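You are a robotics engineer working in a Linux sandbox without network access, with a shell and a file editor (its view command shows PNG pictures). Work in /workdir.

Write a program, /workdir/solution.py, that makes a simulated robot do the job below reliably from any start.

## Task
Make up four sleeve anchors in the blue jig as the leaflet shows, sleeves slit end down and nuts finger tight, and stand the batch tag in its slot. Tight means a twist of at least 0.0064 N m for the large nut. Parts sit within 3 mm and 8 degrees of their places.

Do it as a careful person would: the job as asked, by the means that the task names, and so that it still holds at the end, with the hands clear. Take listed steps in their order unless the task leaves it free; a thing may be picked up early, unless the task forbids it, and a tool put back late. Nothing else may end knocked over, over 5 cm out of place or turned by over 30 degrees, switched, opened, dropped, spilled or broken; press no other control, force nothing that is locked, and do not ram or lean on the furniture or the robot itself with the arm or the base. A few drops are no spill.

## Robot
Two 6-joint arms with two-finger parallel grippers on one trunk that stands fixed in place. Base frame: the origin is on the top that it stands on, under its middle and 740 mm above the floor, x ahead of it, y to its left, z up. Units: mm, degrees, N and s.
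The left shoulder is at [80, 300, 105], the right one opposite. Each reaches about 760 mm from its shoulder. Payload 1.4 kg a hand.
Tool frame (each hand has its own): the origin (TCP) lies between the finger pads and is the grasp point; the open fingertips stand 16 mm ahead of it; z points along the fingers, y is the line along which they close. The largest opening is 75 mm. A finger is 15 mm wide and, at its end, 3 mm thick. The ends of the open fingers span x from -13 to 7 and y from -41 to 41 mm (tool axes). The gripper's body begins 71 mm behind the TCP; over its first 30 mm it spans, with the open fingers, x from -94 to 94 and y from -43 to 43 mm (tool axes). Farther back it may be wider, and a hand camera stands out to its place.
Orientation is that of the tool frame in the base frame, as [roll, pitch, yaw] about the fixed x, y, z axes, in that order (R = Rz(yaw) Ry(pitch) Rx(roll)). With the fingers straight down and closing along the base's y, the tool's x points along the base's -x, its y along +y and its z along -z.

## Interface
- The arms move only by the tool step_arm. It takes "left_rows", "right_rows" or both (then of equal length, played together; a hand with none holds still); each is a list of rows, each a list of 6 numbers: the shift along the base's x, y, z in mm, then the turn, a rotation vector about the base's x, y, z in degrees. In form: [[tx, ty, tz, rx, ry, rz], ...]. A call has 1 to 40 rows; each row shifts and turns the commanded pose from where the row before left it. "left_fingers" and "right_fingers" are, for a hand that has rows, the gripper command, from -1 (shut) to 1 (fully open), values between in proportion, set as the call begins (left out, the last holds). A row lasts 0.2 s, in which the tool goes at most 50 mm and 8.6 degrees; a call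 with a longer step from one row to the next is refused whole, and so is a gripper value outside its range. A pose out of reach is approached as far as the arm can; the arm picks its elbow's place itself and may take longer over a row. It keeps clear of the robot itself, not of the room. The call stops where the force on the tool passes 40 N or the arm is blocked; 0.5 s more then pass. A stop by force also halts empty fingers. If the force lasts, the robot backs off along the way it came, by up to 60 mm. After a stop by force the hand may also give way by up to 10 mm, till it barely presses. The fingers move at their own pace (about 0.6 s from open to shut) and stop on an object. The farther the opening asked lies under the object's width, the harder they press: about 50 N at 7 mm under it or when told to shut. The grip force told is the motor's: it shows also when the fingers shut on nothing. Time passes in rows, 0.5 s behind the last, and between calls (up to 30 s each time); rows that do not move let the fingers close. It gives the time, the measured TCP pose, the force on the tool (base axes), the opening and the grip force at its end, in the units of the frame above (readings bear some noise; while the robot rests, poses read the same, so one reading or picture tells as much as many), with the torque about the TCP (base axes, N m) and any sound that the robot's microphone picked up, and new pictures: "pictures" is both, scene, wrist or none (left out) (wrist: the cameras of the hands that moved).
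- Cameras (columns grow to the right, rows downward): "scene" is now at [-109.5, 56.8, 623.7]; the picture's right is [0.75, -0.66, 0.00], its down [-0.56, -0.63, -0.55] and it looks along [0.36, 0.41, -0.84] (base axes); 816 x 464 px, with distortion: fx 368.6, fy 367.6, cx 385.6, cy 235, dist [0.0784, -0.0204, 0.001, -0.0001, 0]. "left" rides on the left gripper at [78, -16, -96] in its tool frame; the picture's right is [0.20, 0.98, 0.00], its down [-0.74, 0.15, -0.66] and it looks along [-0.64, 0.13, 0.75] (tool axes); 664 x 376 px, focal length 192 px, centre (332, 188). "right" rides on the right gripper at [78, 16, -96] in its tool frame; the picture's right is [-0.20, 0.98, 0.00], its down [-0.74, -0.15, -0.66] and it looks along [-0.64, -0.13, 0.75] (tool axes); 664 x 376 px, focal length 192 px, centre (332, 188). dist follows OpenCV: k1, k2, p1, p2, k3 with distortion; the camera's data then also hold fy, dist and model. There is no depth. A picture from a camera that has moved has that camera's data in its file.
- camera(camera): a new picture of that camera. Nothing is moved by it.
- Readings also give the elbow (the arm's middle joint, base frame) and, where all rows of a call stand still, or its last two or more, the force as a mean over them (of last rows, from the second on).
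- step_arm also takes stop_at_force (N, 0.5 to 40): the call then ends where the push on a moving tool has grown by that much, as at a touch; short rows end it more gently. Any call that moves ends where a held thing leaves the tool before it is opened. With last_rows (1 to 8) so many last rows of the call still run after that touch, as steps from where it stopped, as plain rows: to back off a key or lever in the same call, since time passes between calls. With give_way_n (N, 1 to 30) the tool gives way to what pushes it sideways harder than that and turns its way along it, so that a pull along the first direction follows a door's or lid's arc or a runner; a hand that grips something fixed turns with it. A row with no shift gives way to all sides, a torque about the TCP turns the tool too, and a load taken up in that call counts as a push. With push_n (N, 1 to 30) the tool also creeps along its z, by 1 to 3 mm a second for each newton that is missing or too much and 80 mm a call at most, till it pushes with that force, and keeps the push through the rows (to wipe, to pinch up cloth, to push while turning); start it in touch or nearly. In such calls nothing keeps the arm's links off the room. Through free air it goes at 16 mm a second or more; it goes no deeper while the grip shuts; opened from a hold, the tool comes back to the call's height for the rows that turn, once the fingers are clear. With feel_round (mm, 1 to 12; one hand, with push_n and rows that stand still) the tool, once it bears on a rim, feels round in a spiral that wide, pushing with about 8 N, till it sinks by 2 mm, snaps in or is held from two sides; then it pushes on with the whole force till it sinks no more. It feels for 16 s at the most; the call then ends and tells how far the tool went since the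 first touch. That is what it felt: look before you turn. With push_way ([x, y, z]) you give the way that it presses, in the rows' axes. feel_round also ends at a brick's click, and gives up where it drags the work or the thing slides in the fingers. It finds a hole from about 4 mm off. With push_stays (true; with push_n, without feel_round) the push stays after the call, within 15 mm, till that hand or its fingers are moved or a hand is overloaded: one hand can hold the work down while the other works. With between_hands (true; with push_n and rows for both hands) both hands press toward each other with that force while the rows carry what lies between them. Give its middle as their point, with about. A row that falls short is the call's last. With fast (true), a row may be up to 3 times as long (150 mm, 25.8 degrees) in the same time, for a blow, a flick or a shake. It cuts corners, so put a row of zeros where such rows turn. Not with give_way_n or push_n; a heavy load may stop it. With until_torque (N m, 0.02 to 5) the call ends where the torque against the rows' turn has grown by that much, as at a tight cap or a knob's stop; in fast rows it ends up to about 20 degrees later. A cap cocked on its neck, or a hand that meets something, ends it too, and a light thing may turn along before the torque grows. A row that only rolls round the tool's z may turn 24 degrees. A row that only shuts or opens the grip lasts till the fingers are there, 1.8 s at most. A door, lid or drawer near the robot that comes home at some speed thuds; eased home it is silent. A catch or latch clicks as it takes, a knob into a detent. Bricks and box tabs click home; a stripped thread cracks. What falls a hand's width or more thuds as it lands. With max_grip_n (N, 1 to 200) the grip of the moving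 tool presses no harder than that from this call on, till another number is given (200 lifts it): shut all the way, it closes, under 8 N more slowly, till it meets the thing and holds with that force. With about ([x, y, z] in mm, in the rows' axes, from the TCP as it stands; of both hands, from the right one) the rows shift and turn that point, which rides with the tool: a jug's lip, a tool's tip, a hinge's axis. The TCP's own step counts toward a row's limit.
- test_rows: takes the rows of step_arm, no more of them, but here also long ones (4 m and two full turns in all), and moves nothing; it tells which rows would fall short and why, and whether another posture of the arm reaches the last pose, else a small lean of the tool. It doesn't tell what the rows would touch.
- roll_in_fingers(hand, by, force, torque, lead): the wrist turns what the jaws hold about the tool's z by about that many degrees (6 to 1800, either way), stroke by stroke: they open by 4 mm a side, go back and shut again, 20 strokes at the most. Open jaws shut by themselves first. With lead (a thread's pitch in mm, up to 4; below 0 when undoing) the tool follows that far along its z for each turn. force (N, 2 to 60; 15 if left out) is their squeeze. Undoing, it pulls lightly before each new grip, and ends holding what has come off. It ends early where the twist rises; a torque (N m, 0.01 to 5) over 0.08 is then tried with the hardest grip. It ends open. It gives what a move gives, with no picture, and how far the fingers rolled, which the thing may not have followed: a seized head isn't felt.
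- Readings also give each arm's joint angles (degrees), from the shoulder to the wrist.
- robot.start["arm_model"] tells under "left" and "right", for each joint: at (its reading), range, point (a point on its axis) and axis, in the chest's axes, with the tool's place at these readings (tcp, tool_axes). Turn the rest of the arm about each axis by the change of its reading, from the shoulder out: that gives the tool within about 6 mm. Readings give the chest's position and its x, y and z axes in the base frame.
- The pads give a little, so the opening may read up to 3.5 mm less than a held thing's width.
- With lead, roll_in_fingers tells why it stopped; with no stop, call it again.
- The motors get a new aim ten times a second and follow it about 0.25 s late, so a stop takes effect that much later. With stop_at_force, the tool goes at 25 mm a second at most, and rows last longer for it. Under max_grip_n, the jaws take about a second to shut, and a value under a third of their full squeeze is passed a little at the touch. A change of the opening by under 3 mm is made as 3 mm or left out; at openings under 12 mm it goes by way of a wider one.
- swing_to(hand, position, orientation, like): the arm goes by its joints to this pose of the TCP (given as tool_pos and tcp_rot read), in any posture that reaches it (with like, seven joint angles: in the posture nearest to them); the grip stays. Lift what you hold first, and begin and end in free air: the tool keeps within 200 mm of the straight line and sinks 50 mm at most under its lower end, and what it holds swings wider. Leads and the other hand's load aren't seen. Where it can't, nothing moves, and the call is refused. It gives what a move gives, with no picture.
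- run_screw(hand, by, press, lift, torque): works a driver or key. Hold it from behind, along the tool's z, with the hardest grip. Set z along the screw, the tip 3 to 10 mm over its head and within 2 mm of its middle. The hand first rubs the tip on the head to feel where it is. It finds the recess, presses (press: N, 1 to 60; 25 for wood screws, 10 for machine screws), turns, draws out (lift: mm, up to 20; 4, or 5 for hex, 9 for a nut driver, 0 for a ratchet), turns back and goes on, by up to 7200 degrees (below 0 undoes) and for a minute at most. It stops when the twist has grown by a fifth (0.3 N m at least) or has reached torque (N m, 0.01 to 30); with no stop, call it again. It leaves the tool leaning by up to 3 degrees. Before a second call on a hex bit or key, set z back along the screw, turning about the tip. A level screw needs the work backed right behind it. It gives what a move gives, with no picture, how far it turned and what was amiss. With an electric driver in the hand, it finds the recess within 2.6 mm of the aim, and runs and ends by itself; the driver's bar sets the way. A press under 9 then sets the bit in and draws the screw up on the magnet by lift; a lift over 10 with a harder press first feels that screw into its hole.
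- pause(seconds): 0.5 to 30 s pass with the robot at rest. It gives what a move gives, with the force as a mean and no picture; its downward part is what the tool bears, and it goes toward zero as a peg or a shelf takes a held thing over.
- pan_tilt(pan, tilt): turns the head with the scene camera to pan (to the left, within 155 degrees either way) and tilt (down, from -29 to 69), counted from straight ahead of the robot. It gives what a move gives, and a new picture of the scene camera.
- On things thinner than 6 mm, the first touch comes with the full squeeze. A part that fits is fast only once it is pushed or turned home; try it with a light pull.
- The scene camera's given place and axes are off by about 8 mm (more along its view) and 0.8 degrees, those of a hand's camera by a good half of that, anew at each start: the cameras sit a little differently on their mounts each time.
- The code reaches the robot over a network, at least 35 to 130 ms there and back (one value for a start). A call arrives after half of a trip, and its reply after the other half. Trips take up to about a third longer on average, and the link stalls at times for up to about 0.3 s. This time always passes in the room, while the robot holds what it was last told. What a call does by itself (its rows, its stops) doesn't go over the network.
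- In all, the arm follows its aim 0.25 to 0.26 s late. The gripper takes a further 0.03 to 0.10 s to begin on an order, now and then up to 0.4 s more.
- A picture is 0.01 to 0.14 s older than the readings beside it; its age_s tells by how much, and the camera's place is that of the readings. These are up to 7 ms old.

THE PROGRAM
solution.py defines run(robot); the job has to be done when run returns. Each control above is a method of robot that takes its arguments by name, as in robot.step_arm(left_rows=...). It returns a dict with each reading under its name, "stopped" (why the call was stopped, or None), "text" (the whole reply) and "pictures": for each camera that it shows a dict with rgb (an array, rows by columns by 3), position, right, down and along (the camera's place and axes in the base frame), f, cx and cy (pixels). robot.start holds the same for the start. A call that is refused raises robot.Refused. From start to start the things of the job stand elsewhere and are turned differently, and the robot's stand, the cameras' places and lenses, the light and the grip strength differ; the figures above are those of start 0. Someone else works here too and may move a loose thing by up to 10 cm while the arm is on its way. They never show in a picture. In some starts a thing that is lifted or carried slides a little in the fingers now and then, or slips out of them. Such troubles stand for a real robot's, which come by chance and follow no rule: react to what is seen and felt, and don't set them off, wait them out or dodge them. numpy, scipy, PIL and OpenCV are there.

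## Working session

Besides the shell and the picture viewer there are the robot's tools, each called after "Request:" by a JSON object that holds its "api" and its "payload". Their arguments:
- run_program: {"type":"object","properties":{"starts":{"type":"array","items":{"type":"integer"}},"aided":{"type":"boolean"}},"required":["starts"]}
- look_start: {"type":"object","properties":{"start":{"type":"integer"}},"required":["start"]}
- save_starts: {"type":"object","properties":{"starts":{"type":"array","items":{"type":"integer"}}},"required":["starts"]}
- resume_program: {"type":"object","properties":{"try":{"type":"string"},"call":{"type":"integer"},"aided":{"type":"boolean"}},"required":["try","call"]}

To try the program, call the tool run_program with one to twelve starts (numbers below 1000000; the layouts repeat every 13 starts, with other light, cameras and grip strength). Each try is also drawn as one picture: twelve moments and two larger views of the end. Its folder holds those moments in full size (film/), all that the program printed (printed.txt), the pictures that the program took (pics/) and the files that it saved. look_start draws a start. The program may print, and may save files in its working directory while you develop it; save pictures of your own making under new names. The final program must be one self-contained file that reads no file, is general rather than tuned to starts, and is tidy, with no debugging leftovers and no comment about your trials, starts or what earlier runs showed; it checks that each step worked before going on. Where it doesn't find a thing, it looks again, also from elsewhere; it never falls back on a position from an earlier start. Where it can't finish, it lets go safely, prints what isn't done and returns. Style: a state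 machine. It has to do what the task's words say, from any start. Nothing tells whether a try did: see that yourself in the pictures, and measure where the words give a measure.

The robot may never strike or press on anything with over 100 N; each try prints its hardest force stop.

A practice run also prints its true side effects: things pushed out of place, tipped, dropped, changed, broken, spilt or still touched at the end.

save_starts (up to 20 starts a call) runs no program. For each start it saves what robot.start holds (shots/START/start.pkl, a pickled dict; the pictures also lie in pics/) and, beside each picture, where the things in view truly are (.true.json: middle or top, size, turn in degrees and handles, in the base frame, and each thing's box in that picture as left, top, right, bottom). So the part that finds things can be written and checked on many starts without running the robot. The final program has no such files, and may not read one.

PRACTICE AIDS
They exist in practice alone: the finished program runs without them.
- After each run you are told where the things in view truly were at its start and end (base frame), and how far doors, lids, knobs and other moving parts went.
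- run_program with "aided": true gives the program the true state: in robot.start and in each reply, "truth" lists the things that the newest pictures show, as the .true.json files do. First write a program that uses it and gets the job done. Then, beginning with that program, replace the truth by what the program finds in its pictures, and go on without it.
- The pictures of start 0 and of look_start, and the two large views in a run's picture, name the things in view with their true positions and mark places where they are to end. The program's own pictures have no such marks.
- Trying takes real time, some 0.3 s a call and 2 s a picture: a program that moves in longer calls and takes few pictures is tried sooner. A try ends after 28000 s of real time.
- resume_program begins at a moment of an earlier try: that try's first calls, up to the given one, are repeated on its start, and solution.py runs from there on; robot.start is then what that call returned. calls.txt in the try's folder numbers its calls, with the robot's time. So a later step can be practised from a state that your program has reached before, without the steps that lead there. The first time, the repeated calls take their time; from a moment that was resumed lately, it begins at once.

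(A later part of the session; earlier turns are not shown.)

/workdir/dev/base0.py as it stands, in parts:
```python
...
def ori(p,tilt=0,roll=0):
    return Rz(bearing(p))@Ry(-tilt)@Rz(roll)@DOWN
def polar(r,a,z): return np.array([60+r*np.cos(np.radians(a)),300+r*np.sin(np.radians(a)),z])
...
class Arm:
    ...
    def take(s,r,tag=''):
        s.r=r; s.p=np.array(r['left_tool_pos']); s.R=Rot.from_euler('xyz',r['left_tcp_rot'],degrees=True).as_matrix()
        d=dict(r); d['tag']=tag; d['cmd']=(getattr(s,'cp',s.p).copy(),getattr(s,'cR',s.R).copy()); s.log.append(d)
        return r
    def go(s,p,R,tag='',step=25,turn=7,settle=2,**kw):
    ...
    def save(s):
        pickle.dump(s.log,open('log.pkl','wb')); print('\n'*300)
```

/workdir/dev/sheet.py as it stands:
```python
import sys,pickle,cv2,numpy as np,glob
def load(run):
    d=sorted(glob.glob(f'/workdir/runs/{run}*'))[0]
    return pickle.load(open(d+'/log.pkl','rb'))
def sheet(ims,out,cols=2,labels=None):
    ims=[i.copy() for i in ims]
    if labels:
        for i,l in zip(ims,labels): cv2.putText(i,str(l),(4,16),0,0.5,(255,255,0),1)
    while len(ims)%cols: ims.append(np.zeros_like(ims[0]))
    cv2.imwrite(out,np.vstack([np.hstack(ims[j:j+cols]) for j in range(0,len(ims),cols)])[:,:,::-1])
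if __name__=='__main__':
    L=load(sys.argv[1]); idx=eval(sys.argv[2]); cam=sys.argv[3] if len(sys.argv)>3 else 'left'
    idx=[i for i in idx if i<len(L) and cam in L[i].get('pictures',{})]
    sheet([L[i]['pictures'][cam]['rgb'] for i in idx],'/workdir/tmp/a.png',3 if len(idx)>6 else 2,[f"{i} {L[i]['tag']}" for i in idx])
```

View /workdir/tmp/a.png

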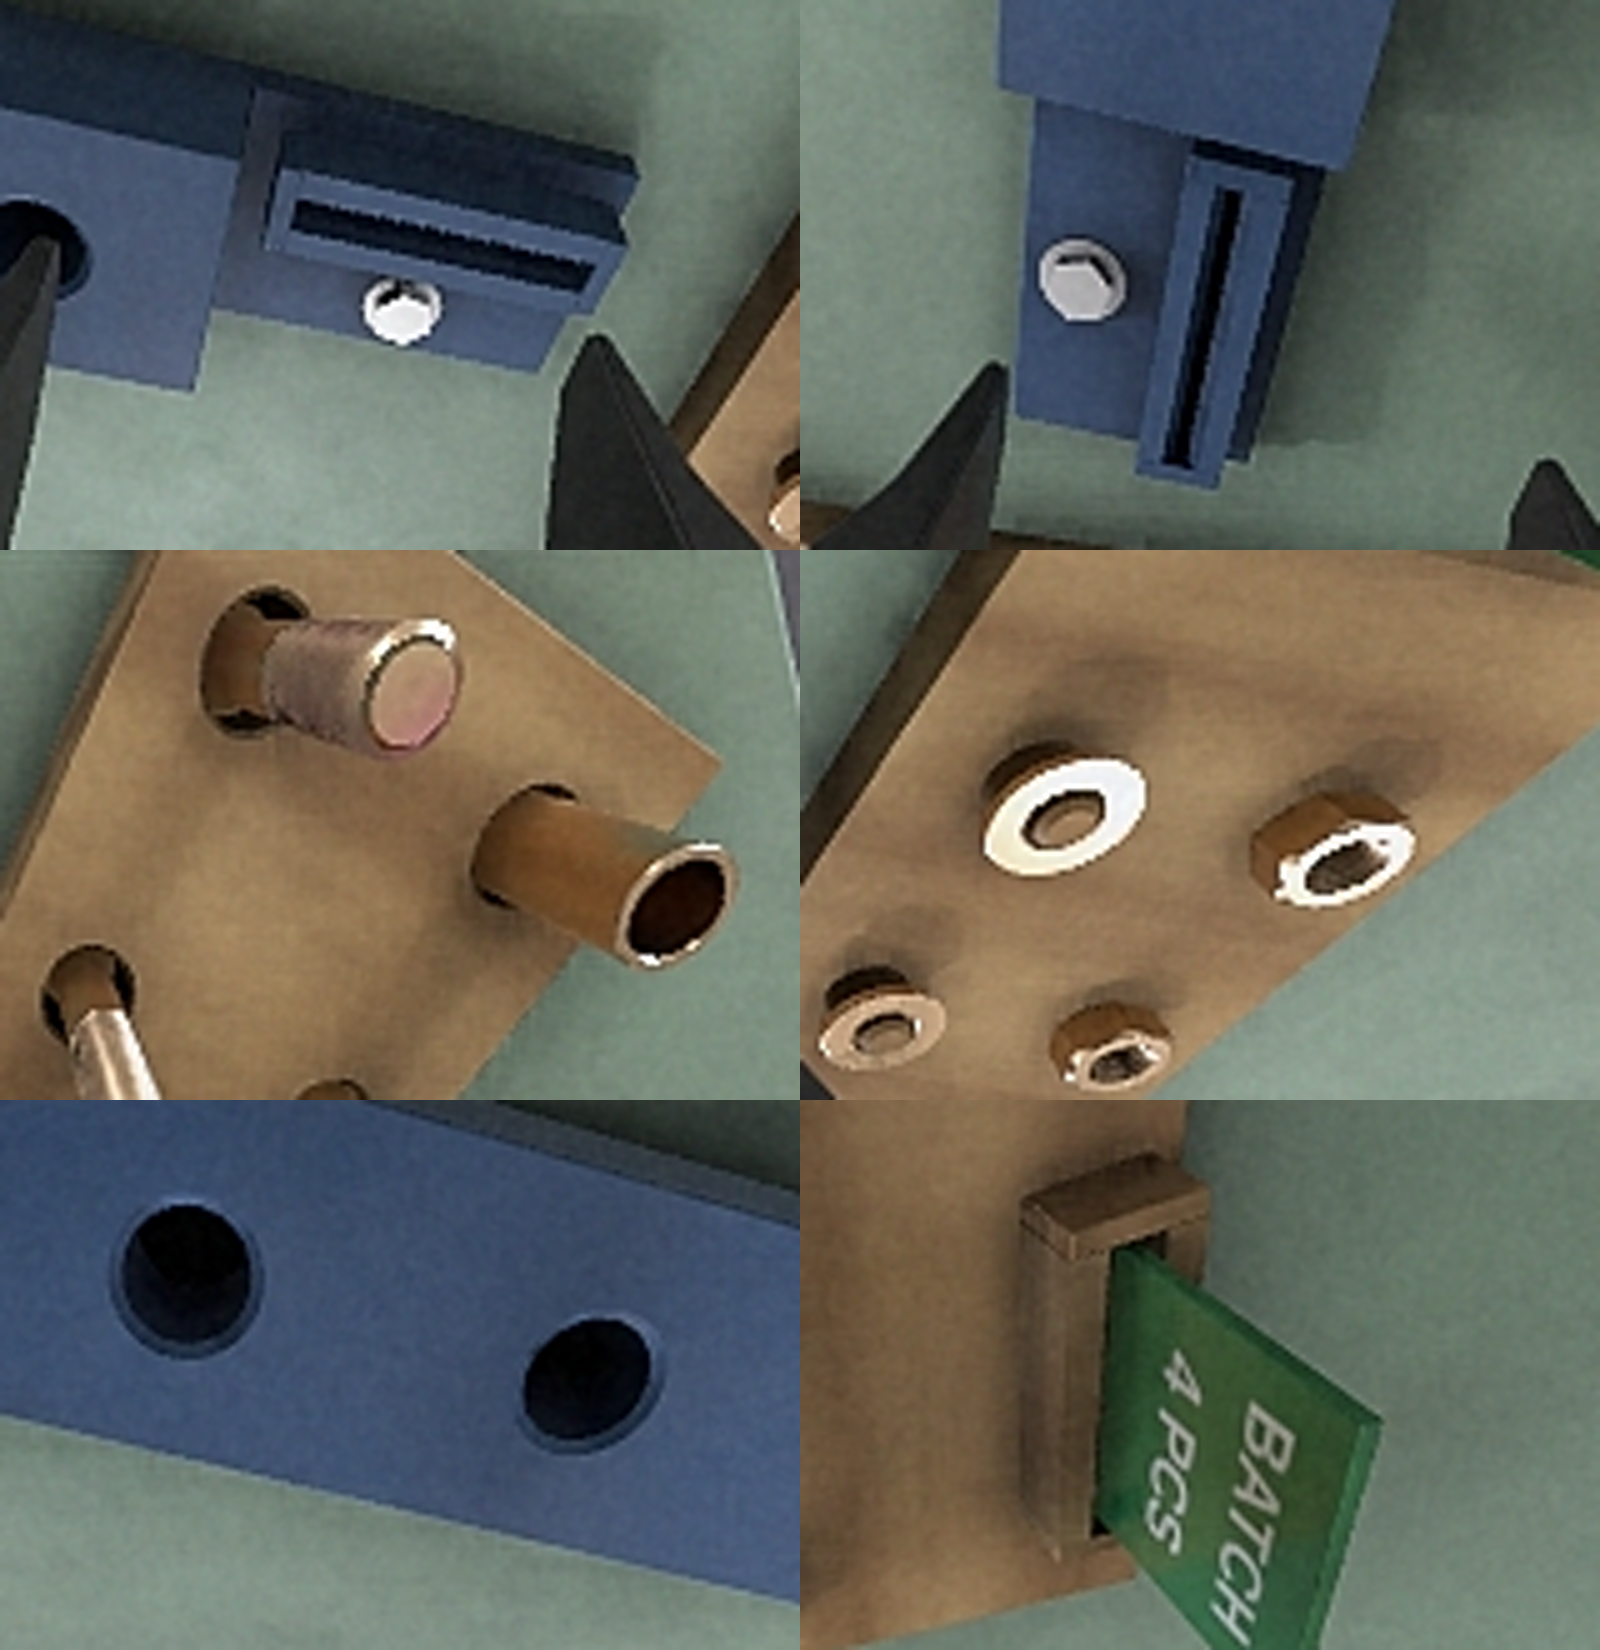

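```bash
cd /workdir; grep -h -o '"name": "drilled[^}]*' shots/*/pics/*.true.json | head -3; cat > dev/e2.py <<'EOF'
def run(robot):
    A=Arm(robot)
    try:
        p=polar(165,10,130); R=ori(p)
        A.go(p,R,'up')
        for ax in range(3):
            d=np.eye(3)[ax]
            for k in list(range(1,9))+list(range(7,-9,-1))+list(range(-7,1)):
                A.go(p+d*k,R,f'ax{ax}',settle=1)
        for k in range(3):
            A.take(robot.pause(seconds=2),'pause')
        rng=np.random.default_rng(0)
        for k in range(12):
            q=p+rng.uniform(-10,10,3)
            A.go(q,R,'pre')
            seq=[np.array([1,1,1.])*a for a in [6,-5,4,-3,2,-1.3,0.7,0]] if k%2 else [np.array([1,1,-1.])*a for a in [6,-5,4,-3,2,-1.3,0.7,0]]
            rows=[];last=np.zeros(3)
            for s in seq: rows+= [[*map(float,s-last),0,0,0],[0]*6]; last=s
            A.take(robot.step_arm(left_rows=rows),'dither')
    finally:
        A.save()
EOF
cat dev/base0.py dev/e2.py > solution.py
```

```text
"name": "drilled bolt holder", "centre": [198.0, -102.0, 17.0], "size": [104.0, 216.0, 34.0], "yaw": 72.0, "tilt": 0, "foot_top_z": [0.0, 34.0]
"name": "drilled bolt holder", "centre": [198.0, -102.0, 17.0], "size": [104.0, 216.0, 34.0], "yaw": 72.0, "tilt": 0, "foot_top_z": [0.0, 34.0]
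"name": "drilled bolt holder", "centre": [198.0, -102.0, 17.0], "size": [104.0, 216.0, 34.0], "yaw": 72.0, "tilt": 0, "foot_top_z": [0.0, 34.0], "box": [433, 196, 536, 310]
```

Request:
{"api": "run_program", "payload": {"starts": [1]}}

```text
start 1: the program ran to its end; ended at 169 s after 124 calls; force stops 0; side effects: none; picture: runs/006_start1/film.png
truly, at the start (base frame, mm): long anchor bolt middle [330.0, 58.0, 58.0], turned 115.0 degrees; long slit sleeve middle [355.0, 3.0, 46.0], turned 125.0 degrees; large washer middle [356.0, 565.0, 24.0], turned 93.0 degrees; long anchor bolt middle [280.0, 34.0, 58.0], turned 115.0 degrees; long slit sleeve middle [305.0, -20.0, 46.0], turned 90.0 degrees; large washer middle [300.0, 562.0, 24.0], turned 93.0 degrees; long anchor bolt middle [229.0, 11.0, 58.0], turned 115.0 degrees; long slit sleeve middle [254.0, -44.0, 46.0], turned 150.0 degrees; large washer middle [244.0, 560.0, 24.0], turned 93.0 degrees; long anchor bolt middle [178.0, -12.0, 58.0], turned 115.0 degrees; long slit sleeve middle [203.0, -67.0, 46.0], turned 115.0 degrees; large washer middle [188.0, 557.0, 24.0], turned 93.0 degrees; batch tag middle [129.0, 582.0, 42.0], turned 93.0 degrees; large nut middle [353.0, 621.0, 19.0], turned 93.0 degrees; large nut middle [297.0, 618.0, 19.0], turned 106.0 degrees; large nut middle [241.0, 615.0, 19.0], turned 119.0 degrees
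truly, at the end (base frame, mm): long anchor bolt middle [330.0, 58.0, 58.0], turned 115.0 degrees; long slit sleeve middle [355.0, 3.0, 46.0], turned 125.0 degrees; large washer middle [356.0, 565.0, 24.0], turned 93.0 degrees; long anchor bolt middle [280.0, 34.0, 58.0], turned 115.0 degrees; long slit sleeve middle [305.0, -20.0, 46.0], turned 90.0 degrees; large washer middle [300.0, 562.0, 24.0], turned 93.0 degrees; long anchor bolt middle [229.0, 11.0, 58.0], turned 115.0 degrees; long slit sleeve middle [254.0, -44.0, 46.0], turned 150.0 degrees; long anchor bolt middle [178.0, -12.0, 58.0], turned 115.0 degrees; long slit sleeve middle [203.0, -67.0, 46.0], turned 115.0 degrees; large nut middle [353.0, 621.0, 19.0], turned 93.0 degrees; red box middle [215.0, -280.0, 21.0], turned -176.0 degrees; counter tray right front ear middle [307.0, -474.0, 2.0], turned to 0.0 degrees (shut 90.0, open 0.0); counter tray right inner wall middle [215.0, -406.0, 2.0], turned to 0.0 degrees (shut 90.0, open 0.0); counter tray right wall top middle [215.0, -438.0, 2.0], turned to 0.0 degrees (shut 90.0, open 0.0); counter tray right outer wall middle [215.0, -470.0, 2.0], turned to 0.0 degrees (shut 90.0, open 0.0)
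truly, parts that move: counter tray right front ear turns from 90 (shut) to 0 (open) degrees: 0 at the start, 0 to 0 on the way, 0 at the end; counter tray right inner wall turns from 90 (shut) to 0 (open) degrees: 0 at the start, 0 to 0 on the way, 0 at the end; counter tray right wall top turns from 90 (shut) to 0 (open) degrees: 0 at the start, 0 to 0 on the way, 0 at the end; counter tray right outer wall turns from 90 (shut) to 0 (open) degrees: 0 at the start, 0 to 0 on the way, 0 at the end
d [222.5 328.7 128. ] err [-0.7 -0.2 -2.1] rot [-0.1  0.4 -0.1] q [-10.  -13.6 116.4  77.6  90.   -0.1] F [ 0.2 -0.7 -0.7] w 75.0  
ax2    t=99.7 cmd [222.5 328.7 129. ] err [-0.9 -0.2 -2.4] rot [-0.1  0.5 -0. ] q [-10.1 -13.6 116.2  77.8  90.   -0.1] F [-1.7  0.6 -1.7] w 75.0  
ax2    t=100.7 cmd [222.5 328.7 130. ] err [-1.   0.  -2.5] rot [-0.1  0.4 -0. ] q [-10.1 -13.6 116.   78.   90.   -0.1] F [ 0.  -0.1 -0.9] w 75.0  
pre    t=109.8 cmd [225.2 324.  120.8] err [0.5 1.4 1.6] rot [-0.  -0.3 -0.1] q [ -9.  -13.5 117.   76.2  89.9   0.9] F [0.7 0.5 0.7] w 75.0  
pre    t=114.8 cmd [212.8 334.9 138.3] err [ 0.6 -1.3 -3.3] rot [-0.1  0.6 -0. ] q [-11.8 -15.  115.4  80.2  90.   -1.8] F [-1.  -2.2 -2. ] w 75.0  
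pre    t=119.9 cmd [224.6 333.2 130.9] err [-1.5  1.3  0.7] rot [-0.1  0.3 -0.1] q [-11.5 -13.1 114.7  78.8  90.   -1.6] F [-0.8 -0.2 -1.2] w 75.0  
pre    t=125.0 cmd [231.2 335.  120.1] err [-0.1  0.8  2.3] rot [ 0.  -0.2 -0.1] q [-11.4 -11.9 115.8  75.9  90.   -1.6] F [ 0.  -0.3  0.9] w 75.0  
pre    t=130.0 cmd [229.6 319.3 134.6] err [-0.7  3.3 -2.3] rot [-0.2  0.7 -0.1] q [ -8.2 -12.  113.8  78.9  89.9   1.7] F [-0.2  0.8 -0.4] w 75.0  
pre    t=135.0 cmd [216.  335.9 130.8] err [ 0.6 -0.9 -0. ] rot [-0.1  0.3 -0. ] q [-12.1 -14.5 115.9  78.9  90.   -2.1] F [ 2.  -0.6  0.3] w 75.0  
pre    t=140.1 cmd [218.5 327.1 120.6] err [0.1 1.3 1.2] rot [-0.1  0.1 -0.1] q [-10.1 -14.6 118.1  76.7  89.9  -0.2] F [1.3 0.8 0.8] w 75.0  
pre    t=145.2 cmd [215.  332.1 132.9] err [-0.7 -0.9 -3.3] rot [-0.1  0.6 -0. ] q [-11.2 -14.9 116.5  79.   90.   -1.2] F [-0.3 -1.2 -1.1] w 75.0  
pre    t=150.2 cmd [224.8 326.3 139.9] err [-0.8  1.2 -1.5] rot [-0.1 -0.1 -0.1] q [ -9.6 -13.5 113.4  80.1  89.9   0.3] F [-2.3  0.9 -0.5] w 75.0  
pre    t=155.2 cmd [232.1 332.4 133. ] err [-1.6 -1.1  1.8] rot [-0.   0.1 -0. ] q [-10.3 -11.9 113.   79.   90.   -0.3] F [-1.1 -1.3 -0.2] w 75.0  
pre    t=160.3 cmd [226.3 326.4 122.7] err [0.1 1.1 0.3] rot [-0.2  0.5 -0.1] q [ -9.5 -12.6 116.2  76.8  89.9   0.4] F [1.  1.3 1.2] w 75.0  
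pre    t=165.3 cmd [226.9 329.2 126.2] err [-1.1 -2.3 -1.8] rot [-0.2  0.3  0. ] q [ -9.4 -12.9 116.2  77.   89.9   0.6] F [-1.4 -1.5 -1.1] w 75.0
```

```bash
cd /workdir; cat > dev/an2.py <<'EOF'
import sys; sys.path[:0]=['dev','.']
from sheet import *; import kin
from scipy.spatial.transform import Rotation as Rot
np.set_printoptions(precision=2,suppress=True,linewidth=200)
L=load(sys.argv[1]); 
import matplotlib; matplotlib.use('Agg'); import matplotlib.pyplot as plt
C=[];Q=[];E=[]
for d in L[1:]:
    p=np.array(d['left_tool_pos']); R=Rot.from_euler('xyz',d['left_tcp_rot'],degrees=True).as_matrix()
    C.append(kin.ik(*d['cmd'])[0][kin.IDX]); Q.append(kin.ik(p,R)[0][kin.IDX]); E.append(p-d['cmd'][0])
    if d['tag'] in('pre','dither','pause'): print(d['tag'],E[-1],Q[-1]-C[-1])
C,Q,E=map(np.array,(C,Q,E))
fig,ax=plt.subplots(4,2,figsize=(16,11))
for j in range(6):
    a=ax.flat[j]; a.plot(C[:100,j],'.-'); a.plot(Q[:100,j],'.-'); a.set_title(f'J{j+1}'); a.grid()
ax.flat[6].plot(E[:100],'.-'); ax.flat[6].grid(); ax.flat[7].plot((Q-C)[:100],'.-'); ax.flat[7].grid()
plt.tight_layout(); plt.savefig('tmp/a.png',dpi=80)
EOF
python3 dev/an2.py 006
```

```text
Traceback (most recent call last):
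  File "/workdir/dev/an2.py", line 6, in <module>
    import matplotlib; matplotlib.use('Agg'); import matplotlib.pyplot as plt
    ^^^^^^^^^^^^^^^^^
ModuleNotFoundError: No module named 'matplotlib'
```

```bash
cd /workdir; sed -i "s/print('\\\\n'\*300)/print('\\\\n'*1500+'.')/" dev/base0.py; tail -2 dev/base0.py; cat >> dev/sheet.py <<'EOF'
COL=[(200,0,0),(0,140,0),(0,0,220),(200,140,0),(160,0,160),(0,160,160)]
def plot(series,title='',w=800,h=260,x=None):
    im=np.full((h,w,3),255,np.uint8); S=[np.asarray(s,float) for s in series]
    lo,hi=min(np.nanmin(s) for s in S),max(np.nanmax(s) for s in S); hi+=1e-6
    for t in np.linspace(lo,hi,5):
        y=int(h-15-(t-lo)/(hi-lo)*(h-30)); cv2.line(im,(50,y),(w,y),(220,220,220)); cv2.putText(im,f'{t:.2f}',(0,y+4),0,0.4,(0,0,0))
    for k,s in enumerate(S):
        xs=np.arange(len(s)) if x is None else np.asarray(x,float)
        P=np.c_[55+(xs-xs.min())/(np.ptp(xs)+1e-9)*(w-65),h-15-(s-lo)/(hi-lo)*(h-30)].astype(np.int32)
        if x is None: cv2.polylines(im,[P],False,COL[k%6],1,cv2.LINE_AA)
        for p in P: cv2.circle(im,tuple(map(int,p)),2,COL[k%6],-1)
    cv2.putText(im,title,(60,12),0,0.5,(0,0,0)); return im
EOF
python3 - <<'EOF'
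s=open('/workdir/dev/an2.py').read()
s=s.replace("import matplotlib; matplotlib.use('Agg'); import matplotlib.pyplot as plt\n","")
s=s[:s.index('fig,ax')]+"sheet([plot([C[:100,j],Q[:100,j]],f'J{j+1}') for j in range(4)]+[plot(E[:100].T,'E'),plot((Q-C)[:100].T,'dq')],'tmp/a.png')\n"
open('/workdir/dev/an2.py','w').write(s)
EOF
python3 dev/an2.py 006
```

```text
    def save(s):
        pickle.dump(s.log,open('log.pkl','wb')); print('\n'*1500+'.')
pause [-0.79  0.05 -2.4 ] [-0.05  0.18  0.48 -0.26  0.   -0.05]
pause [-0.69  0.15 -2.4 ] [-0.07  0.21  0.46 -0.27  0.   -0.07]
pause [-0.69  0.15 -2.3 ] [-0.07  0.21  0.44 -0.25  0.   -0.07]
pre [0.47 1.35 1.58] [-0.4  -0.13 -0.31  0.14 -0.1  -0.5 ]
dither [-0.03 -0.55 -1.22] [ 0.08  0.35  0.08 -0.03 -0.11 -0.02]
pre [ 0.58 -1.32 -3.26] [ 0.42  0.56  0.44 -0.4   0.02  0.42]
dither [ 1.08  1.18 -0.46] [-0.26  0.46 -0.2  -0.07  0.01 -0.26]
pre [-1.53  1.26  0.73] [-0.39  0.01 -0.12  0.41  0.01 -0.49]
dither [ 0.47  1.66 -0.67] [-0.39  0.45 -0.13 -0.01  0.01 -0.49]
pre [-0.09  0.83  2.35] [-0.2  -0.18 -0.43  0.4  -0.01 -0.3 ]
dither [-1.19  0.83 -1.25] [-0.27  0.15  0.23  0.01  0.01 -0.27]
pre [-0.74  3.28 -2.29] [-0.97  0.55  0.22 -0.07 -0.12 -1.07]
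dither [-0.54 -0.12 -0.69] [-0.05  0.14  0.1   0.05 -0.11 -0.15]
pre [ 0.59 -0.92 -0.03] [ 0.29  0.36 -0.21  0.14  0.01  0.29]
dither [-0.11  0.48 -0.63] [-0.11  0.27 -0.    0.03  0.01 -0.21]
pre [0.11 1.29 1.23] [-0.41  0.17 -0.39  0.32 -0.1  -0.51]
dither [ 0.71  0.29 -0.17] [-0.11  0.26 -0.14 -0.03 -0.1  -0.21]
pre [-0.68 -0.86 -3.34] [ 0.21  0.33  0.63 -0.36  0.01  0.21]
dither [-0.38 -0.16 -1.14] [ 0.01  0.27  0.14 -0.    0.01  0.11]
pre [-0.8   1.17 -1.54] [-0.41 -0.25  0.52 -0.37 -0.1  -0.51]
dither [-0.8  -1.23 -1.04] [ 0.25  0.31  0.11  0.18 -0.11  0.05]
pre [-1.61 -1.06  1.79] [ 0.2  -0.28 -0.17  0.55  0.    0.2 ]
dither [-0.41  0.44 -1.11] [-0.11  0.1   0.21 -0.11  0.   -0.21]
pre [0.14 1.07 0.3 ] [-0.34  0.53 -0.39  0.35 -0.1  -0.44]
dither [-0.46 -0.53 -0.9 ] [ 0.04  0.25  0.08  0.06 -0.11  0.04]
pre [-1.12 -2.26 -1.8 ] [ 0.47 -0.06  0.51 -0.15 -0.1   0.47]
dither [-0.52  0.34 -0.3 ] [-0.17  0.18 -0.01  0.14 -0.1  -0.27]
```

View /workdir/tmp/a.png

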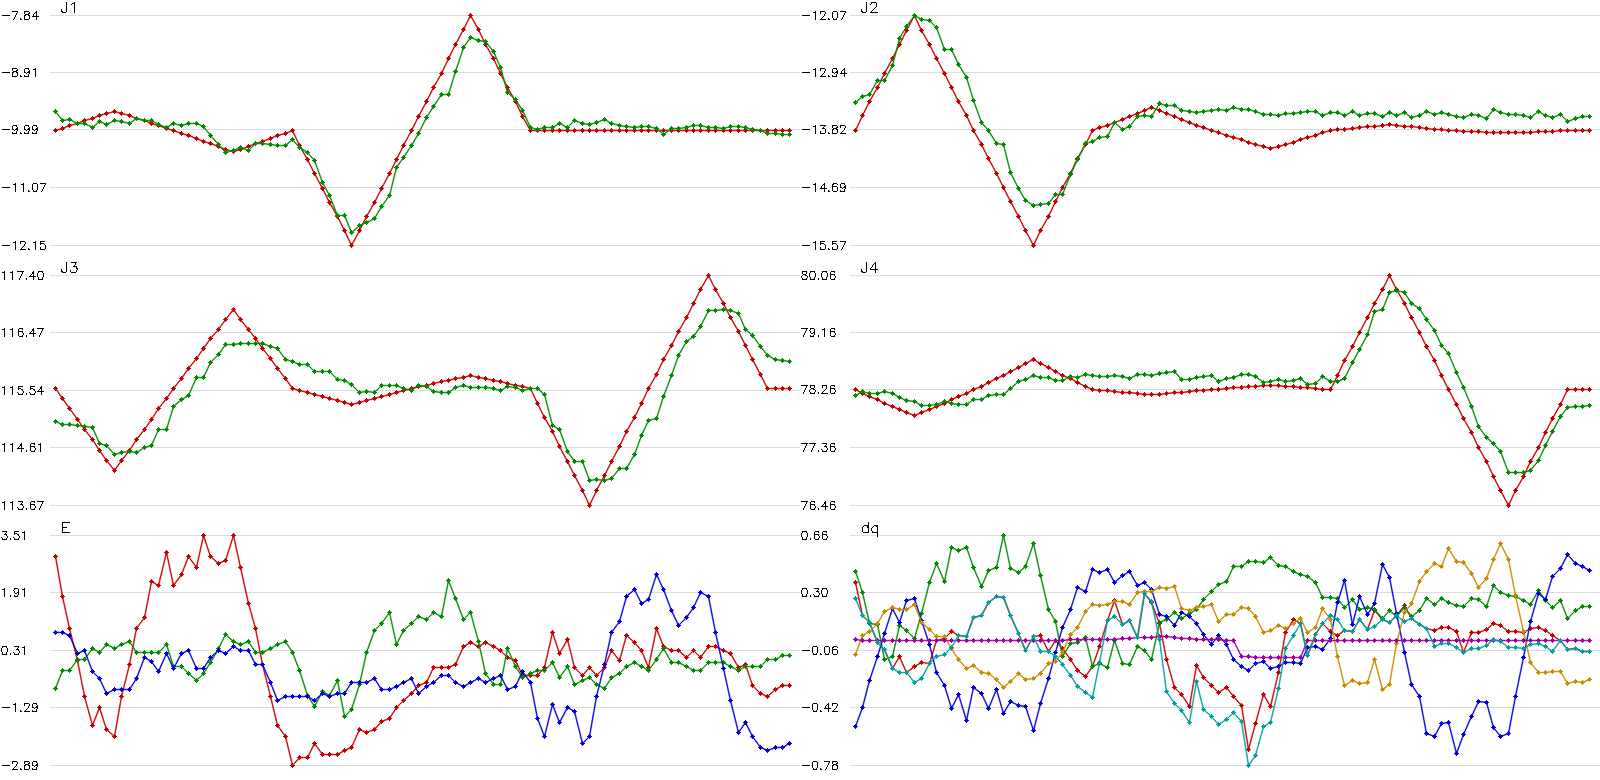

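```bash
cd /workdir; python3 - <<'EOF'
import sys; sys.path.insert(0,'dev')
from sheet import *
L=load('005'); L3=load('003')
def feat(rgb):
    f=cv2.GaussianBlur(rgb.astype(np.float32),(0,0),0.8)+6
    s=np.log(f[...,0]/f[...,2]); g=np.log(f[...,1]/np.sqrt(f[...,0]*f[...,2]))
    tb=g>np.percentile(g,85); s=s-np.median(s[tb])
    o=np.zeros(rgb.shape,np.uint8); o[...,0]=np.clip(s*300,0,255); o[...,2]=np.clip(-s*300,0,255); o[...,1]=np.clip(g*500,0,255); return o
ims=[L[i]['pictures']['left']['rgb'] for i in (2,15,25)]+[L3[9]['pictures']['left']['rgb']]
ims+=[cv2.resize(pickle.load(open(f'shots/{i}/start.pkl','rb'))['pictures']['scene']['rgb'],(664,376)) for i in (3,6,9,11,12)]
sheet([feat(i) for i in ims],'tmp/a.png',3)
EOF
```

```text
(no output)
```

View /workdir/tmp/a.png

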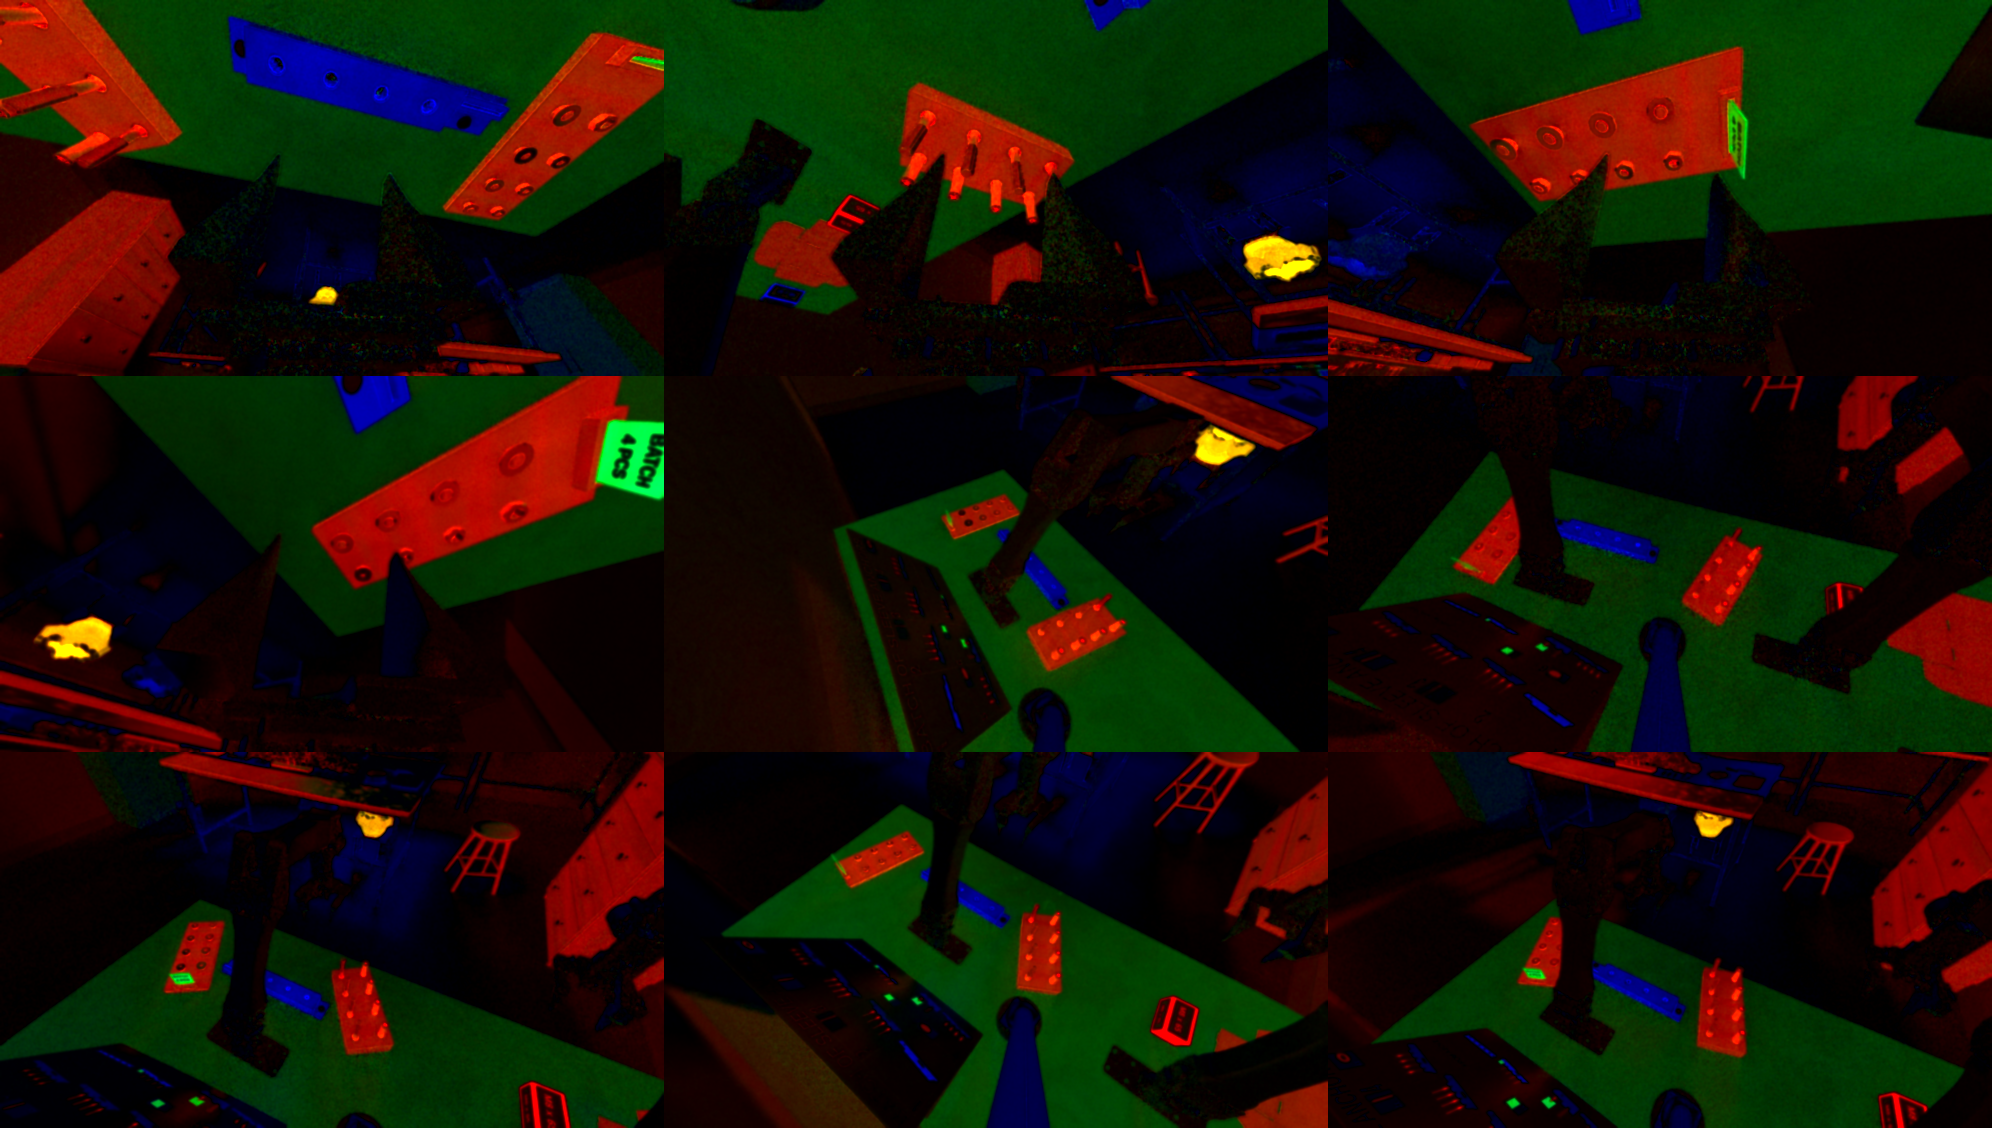

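```bash
cd /workdir; cat > dev/vis0.py <<'EOF'
import numpy as np, cv2
from scipy.spatial.transform import Rotation as Rot
def pose(R=None,t=(0,0,0)):
    T=np.eye(4); T[:3,3]=t
    if R is not None: T[:3,:3]=R
    return T
def rotz(a): return Rot.from_euler('z',a,degrees=True).as_matrix()
def apply(T,X): return np.asarray(X,float)@T[:3,:3].T+T[:3,3]
inv=np.linalg.inv
class Picture:
    def __init__(s,d):
        s.rgb=d['rgb']; s.f,s.c=d['f'],np.array([d['cx'],d['cy']])-0.5
        U,_,V=np.linalg.svd(np.c_[d['right'],d['down'],d['along']]); s.T=pose(U@V,d['position'])
        s.img=cv2.GaussianBlur(s.rgb.astype(np.float32),(0,0),0.6)
        l=np.log(s.img+6); warm=l[...,0]-l[...,2]; green=l[...,1]-(l[...,0]+l[...,2])/2
        top=(green>np.percentile(green,85)); s.warm=warm-np.median(warm[top]); s.green=green
    def project(s,Xc): return s.f*Xc[...,:2]/np.maximum(Xc[...,2:],1)+s.c
    def sample(s,img,uv): return cv2.remap(img,uv[...,0].astype(np.float32),uv[...,1].astype(np.float32),cv2.INTER_LINEAR,borderMode=cv2.BORDER_REPLICATE)
def line(a,b,n):
    a,b=np.asarray(a,float),np.asarray(b,float); t=(np.arange(n)[:,None]+.5)/n
    return a+(b-a)*t,np.tile((b-a)/np.linalg.norm(b-a),(n,1))
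def circle(x,y,z,r,n):
    a=np.arange(n)*2*np.pi/n
    return np.c_[x+r*np.cos(a),y+r*np.sin(a),np.full(n,z)],np.c_[-np.sin(a),np.cos(a),np.zeros(n)]
class Box:
    def __init__(s,lo,hi,n=None,base=True): s.lo,s.hi=np.array(lo,float),np.array(hi,float); s.n=n or np.maximum(2,np.round((s.hi-s.lo)/4)).astype(int); s.base=base
    def corners(s): return np.array([[x,y,z] for x in (s.lo[0],s.hi[0]) for y in (s.lo[1],s.hi[1]) for z in (s.lo[2],s.hi[2])])
    def edges(s,eye):
        C=s.corners(); return [line(C[i],C[i+b],s.n[k]) for k,b in enumerate((4,2,1)) for i in range(8) if not i&b and (s.base or k==2 or i&1)]
    def hides(s,eye,X):
        d=X-eye; d=np.where(abs(d)<1e-9,1e-9,d); a,b=(s.lo+.2-eye)/d,(s.hi-.2-eye)/d
        t0,t1=np.minimum(a,b).max(1),np.maximum(a,b).min(1); return (t0<t1)&(t0<1)&(t1>0)
class Rod:
    def __init__(s,x,y,r,z0,z1,n=None,cap=True): s.c,s.r,s.z0,s.z1=np.array([x,y],float),r,z0,z1; s.n=n or max(1,int((z1-z0)/3)); s.cap=cap
    def corners(s): return np.vstack([circle(*s.c,z,s.r,16)[0] for z in (s.z0,s.z1)])
    def edges(s,eye):
        d=eye[:2]-s.c; D=np.linalg.norm(d); out=[circle(*s.c,s.z1,s.r,20)] if s.cap else []
        for sg in (1,-1):
            a=np.arctan2(d[1],d[0])+sg*np.arccos(min(1,s.r/D)); p=s.c+s.r*np.array([np.cos(a),np.sin(a)])
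            out.append(line([*p,s.z0],[*p,s.z1],s.n))
        return out
    def hides(s,eye,X):
        d=X-eye; o=eye[:2]-s.c; A=(d[:,:2]**2).sum(1)+1e-9; B=d[:,:2]@o; q=B*B-A*(o@o-(s.r-.2)**2); h=np.sqrt(np.maximum(q,0))
        dz=np.where(abs(d[:,2])<1e-9,1e-9,d[:,2]); a,b=(s.z0-eye[2])/dz,(s.z1-.2-eye[2])/dz
        t0,t1=np.maximum((-B-h)/A,np.minimum(a,b)),np.minimum((-B+h)/A,np.maximum(a,b)); return (q>0)&(t0<t1)&(t0<1)&(t1>0)
class Rim:
    def __init__(s,e): s.e=e
    def corners(s): return s.e[0]
    def edges(s,eye): return [s.e]
    def hides(s,eye,X): return np.zeros(len(X),bool)
def all_edges(model,eye):
    E=[(x,t,np.full(len(x),k)) for k,m in enumerate(model) for x,t in m.edges(eye)]
    return [np.concatenate(c) for c in zip(*E)]
def visible(pic,model,T,mask=None):
    eye=inv(T)[:3,3]; X,D,K=all_edges(model,eye); Xc=apply(T,X); uv=pic.project(Xc); h,w=pic.warm.shape
    ok=(Xc[:,2]>20)&(uv[:,0]>4)&(uv[:,0]<w-5)&(uv[:,1]>4)&(uv[:,1]<h-5)
    for m in model: ok&=~m.hides(eye,X)
    if mask is not None: ok[ok]=mask[uv[ok,1].round().astype(int),uv[ok,0].round().astype(int)]==0
    i=np.flatnonzero(ok); d=pic.project(apply(T,X[i]+.1*D[i]))-uv[i]; d/=np.linalg.norm(d,axis=1,keepdims=True)+1e-12
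    return i,X[i],uv[i],np.c_[d[:,1],-d[:,0]],K[i]
def silhouette(pic,model,T):
    m=np.zeros(pic.warm.shape,np.uint8)
    for s in model:
        C=apply(T,s.corners()); C=C[C[:,2]>5]
        if len(C)>2: cv2.fillConvexPoly(m,cv2.convexHull((pic.project(C)*16).round().astype(np.int32)),1,shift=4)
    return m
def profiles(pic,img,uv,n,reach,step=.5):
    s=np.arange(-reach,reach+.01,step); t=n[:,::-1]*[1,-1]
    return s,sum(pic.sample(img,(uv+k*t)[:,None]+s[None,:,None]*n[:,None]) for k in (-1,0,1))/3
def peak(s,g,w):
    inner=g[:,1:-1]; top=(inner>=g[:,:-2])&(inner>g[:,2:]); k=np.argmax(np.where(top,inner*w[1:-1],-1),1)+1; r=np.arange(len(g))
    a,b,c=g[r,k-1],g[r,k],g[r,k+1]
    return s[k]+(s[1]-s[0])*np.clip(.5*(a-c)/np.minimum(a-2*b+c,-1e-9),-1,1),np.where(top.any(1),b,0)
def match_outline(pic,model,T,sign,reach,mask):
    i,X,uv,n,K=visible(pic,model,T,mask); sil=silhouette(pic,model,T).astype(np.float32)
    a,b=pic.sample(sil,uv[:,None]+n[:,None]*np.array([-2.,2])[None,:,None]).T
    k=abs(a-b)>.8; n=n*np.sign(a-b)[:,None]; i,X,uv,n=i[k],X[k],uv[k],n[k]
    if not len(i): return i,X,uv,n,np.zeros(0)
    s,p=profiles(pic,np.clip((sign*pic.warm-.2)/.3,0,1),uv,n,reach+3,1.)
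    c=np.cumsum(p,1); g=(2*c[:,3:-3]-c[:,:-6]-c[:,6:])/3; s=s[3:-3]+.5
    d,q=peak(s,g,np.exp(-.5*(s/reach)**2)); q=q>.4; hit=uv+n*d[:,None]
    if mask is not None: q&=pic.sample(mask,(hit+2*n)[:,None])[:,0]==0
    return i,X,hit,n,q*1.
def match_edges(pic,model,T,reach,mask):
    i,X,uv,n,K=visible(pic,model,T,mask)
    s,p=profiles(pic,pic.img,uv,n,reach+1); g=np.linalg.norm(p[:,2:]-p[:,:-2],axis=2); s=s[1:-1]
    d,q=peak(s,g,np.exp(-.5*(s/(.6*reach))**2))
    return i,X,uv+n*d[:,None],n,np.clip((q-4)/12,0,1)
def nudge(T,x,pivot):
    R=Rot.from_rotvec(x[3:]).as_matrix(); return pose(R,x[:3]+pivot-R@pivot)@T
def solve(pic,T,T0,X,hit,n,w,scale,sig,pivot):
    for _ in range(4):
        Xc=apply(T,X); r=((pic.project(Xc)-hit)*n).sum(1)
        g=np.c_[n,-(n*Xc[:,:2]).sum(1)/Xc[:,2]]*pic.f/Xc[:,2:]; J=np.c_[g,np.cross(Xc-pivot,g)]
        W=w/(1+(r/scale)**2)**2/scale**2/4
        D=T@inv(T0); e=np.r_[apply(D,pivot)-pivot,Rot.from_matrix(D[:3,:3]).as_rotvec()]
        H=J.T@(J*W[:,None])+np.diag(1/sig**2); T=nudge(T,-np.linalg.solve(H,J.T@(W*r)+e/sig**2),pivot)
    return T,r,H
def track(pic,model,T0,sign,mask=None,reaches=(30,20,12,6,4),sig=(15,4),fine=(3,2.5,2,2)):
    T=T0; pivot=np.array([0,0,120.]); sg=np.r_[[sig[0]]*3,[np.radians(sig[1])]*3]
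    for k in reaches:
        i,X,hit,n,w=match_outline(pic,model,T,sign,k,mask); T,r,H=solve(pic,T,T0,X,hit,n,w,k/2.5,sg,pivot)
    for k in fine:
        i,X,hit,n,w=match_edges(pic,model,T,k,mask); T,r,H=solve(pic,T,T0,X,hit,n,w,k/3,sg,pivot)
    return T,(i,X,hit,n,w,r,H)
def draw(pic,model,T,mask=None,s=2,res=None):
    im=cv2.resize(pic.rgb,None,fx=s,fy=s,interpolation=cv2.INTER_CUBIC)
    for p in visible(pic,model,T,mask)[2]: cv2.circle(im,tuple(((p+.5)*s*16-8).round().astype(int).tolist()),12,(255,0,0),-1,cv2.LINE_AA,4)
    return im
def bolt_holder(hr=9.):
    m=[Box([-108,-52,0],[108,52,34])]
    for u in (-84,-28,28,84): m+=[Rod(u,30,6,34,107),Rod(u,-30,8,34,84),Rim(circle(u,30,34,hr,16)),Rim(circle(u,-30,34,hr,16))]
    return m
def nut_holder():
    m=[Box([-132,-56,0],[132,56,14])]
    for u in (-62,-6,50,106): m+=[Rod(u,-28,12,23,25.5)]
    return m
def crude_mask():
    m=np.zeros((376,664),np.uint8)
    cv2.fillPoly(m,[np.array([[272,146],[287,146],[262,285],[372,280],[378,164],[400,164],[500,290],[470,376],[190,376],[155,262]])],1); return m
EOF
cat > dev/t1.py <<'EOF'
import sys; sys.path[:0]=['dev','.']
from sheet import *; from vis0 import *
np.set_printoptions(precision=1,suppress=True,linewidth=200)
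L=load('005'); mask=crude_mask()
B=np.array([[330,58],[280,34],[229,11],[178,-12]]).mean(0)/2+np.array([[355,3],[305,-20],[254,-44],[203,-67]]).mean(0)/2
TB=pose(rotz(24.8),[*B,0]); N=np.array([[356,565],[300,562],[244,560],[188,557]]).mean(0)
TN=pose(rotz(2.9),[*N,0])@pose(None,[-22,28,0])
ims=[]
for k in [14,15,16,17,18,19,20,2,24,25,26,27,28,29,31]:
    pic=Picture(L[k]['pictures']['left']); model,TO=(bolt_holder(),TB) if 13<k<23 else (nut_holder(),TN)
    T,res=track(pic,model,inv(pic.T)@TO,1,mask); C=TO@inv(T); D=inv(pic.T)@C
    r,w=res[5],res[4]
    Rt=Rot.from_euler('xyz',L[k]['left_tcp_rot'],degrees=True).as_matrix()
    print(k,len(r),f'{np.mean(abs(r)<.7):.2f} {np.median(abs(r)):.2f}','dpos(tool)',Rt.T@(C[:3,3]-pic.T[:3,3]),'rot(tool)',Rt.T@pic.T[:3,:3]@np.degrees(Rot.from_matrix(D[:3,:3]).as_rotvec()),np.array(L[k]['left_joint angles']))
    ims.append(draw(pic,model,T,mask)[:500,264:1064])
sheet([ims[i] for i in (1,4,5,9,11,13)],'tmp/a.png')
EOF
python3 dev/t1.py
```

```text
14 710 0.82 0.28 dpos(tool) [ 2.1 -9.3 -0.2] rot(tool) [ 0.4 -0.9 -1.6] [54.8 -9.5  0.  96.2 73.7 90.1  0.1]
15 632 0.81 0.28 dpos(tool) [ 0.5 -8.9  1. ] rot(tool) [ 0.5 -0.7 -1.8] [55.1 15.8  0.  79.1 85.  90.3  0.3]
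16 517 0.85 0.23 dpos(tool) [ -0.3 -10.3   2.5] rot(tool) [ 0.5 -0.6 -2.1] [69.7  7.5  0.  89.  83.8 90.2  0.2]
17 668 0.83 0.25 dpos(tool) [ 1.8 -7.5  0.1] rot(tool) [ 0.7 -1.1 -1.8] [40.1 15.8  0.  78.5 85.4 90.3  0.6]
18 568 0.71 0.36 dpos(tool) [ 1.7 -4.6 -2.1] rot(tool) [ 0.4  0.1 -2.1] [46.9 14.2  0.  82.8 83.8 90.2 82.2]
19 719 0.77 0.31 dpos(tool) [-2.5 -7.5  2.9] rot(tool) [-0.3 -1.2 -2. ] [ 62.3  14.    0.   82.6  83.6  90.  -81.7]
20 541 0.86 0.17 dpos(tool) [ 3.  -9.5  1.1] rot(tool) [ 0.7 -1.1 -1.5] [ 55.1 -10.6   0.  105.7  74.9  90.2   0.2]
2 330 0.98 0.14 dpos(tool) [ 2.7 -4.4  1.1] rot(tool) [ 1.4 -1.8 -1.5] [  0.   -9.3   0.  104.8  84.4  89.8   0.1]
24 333 0.94 0.08 dpos(tool) [-2.2  0.8  2.9] rot(tool) [ 2.4 -1.5 -1.5] [-64.9  16.2   0.   78.1  85.5  90.4   0.6]
25 319 0.94 0.11 dpos(tool) [-2.5  0.1  2.4] rot(tool) [ 2.4 -1.2 -1.5] [-65.   16.1   0.   91.6  72.2  90.4   0.4]
26 278 0.94 0.10 dpos(tool) [-2.4  0.3  1.4] rot(tool) [ 2.4 -1.1 -1.7] [-54.9  16.7   0.   99.6  63.1  90.3   0.5]
27 303 0.95 0.09 dpos(tool) [-2.9 -1.   2.7] rot(tool) [ 2.5 -1.1 -1.5] [-67.9  15.8   0.  102.   62.4  90.1   0.5]
28 293 0.69 0.23 dpos(tool) [-7.1  8.7 -5.1] rot(tool) [ 4.1  1.7 -1.8] [-60.2  25.4   0.   88.2  65.8  90.3   0.5]
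29 363 0.96 0.24 dpos(tool) [-4.6 -0.4  3.4] rot(tool) [ 2.5 -0.9 -1.5] [-79.9  16.7   0.   90.   73.4  90.3   0.3]
31 298 0.96 0.12 dpos(tool) [ 5.  -2.4  6.7] rot(tool) [-0.3 -3.  -1.8] [-62.4   9.2   0.   98.8  72.3  90.  -71.7]
```

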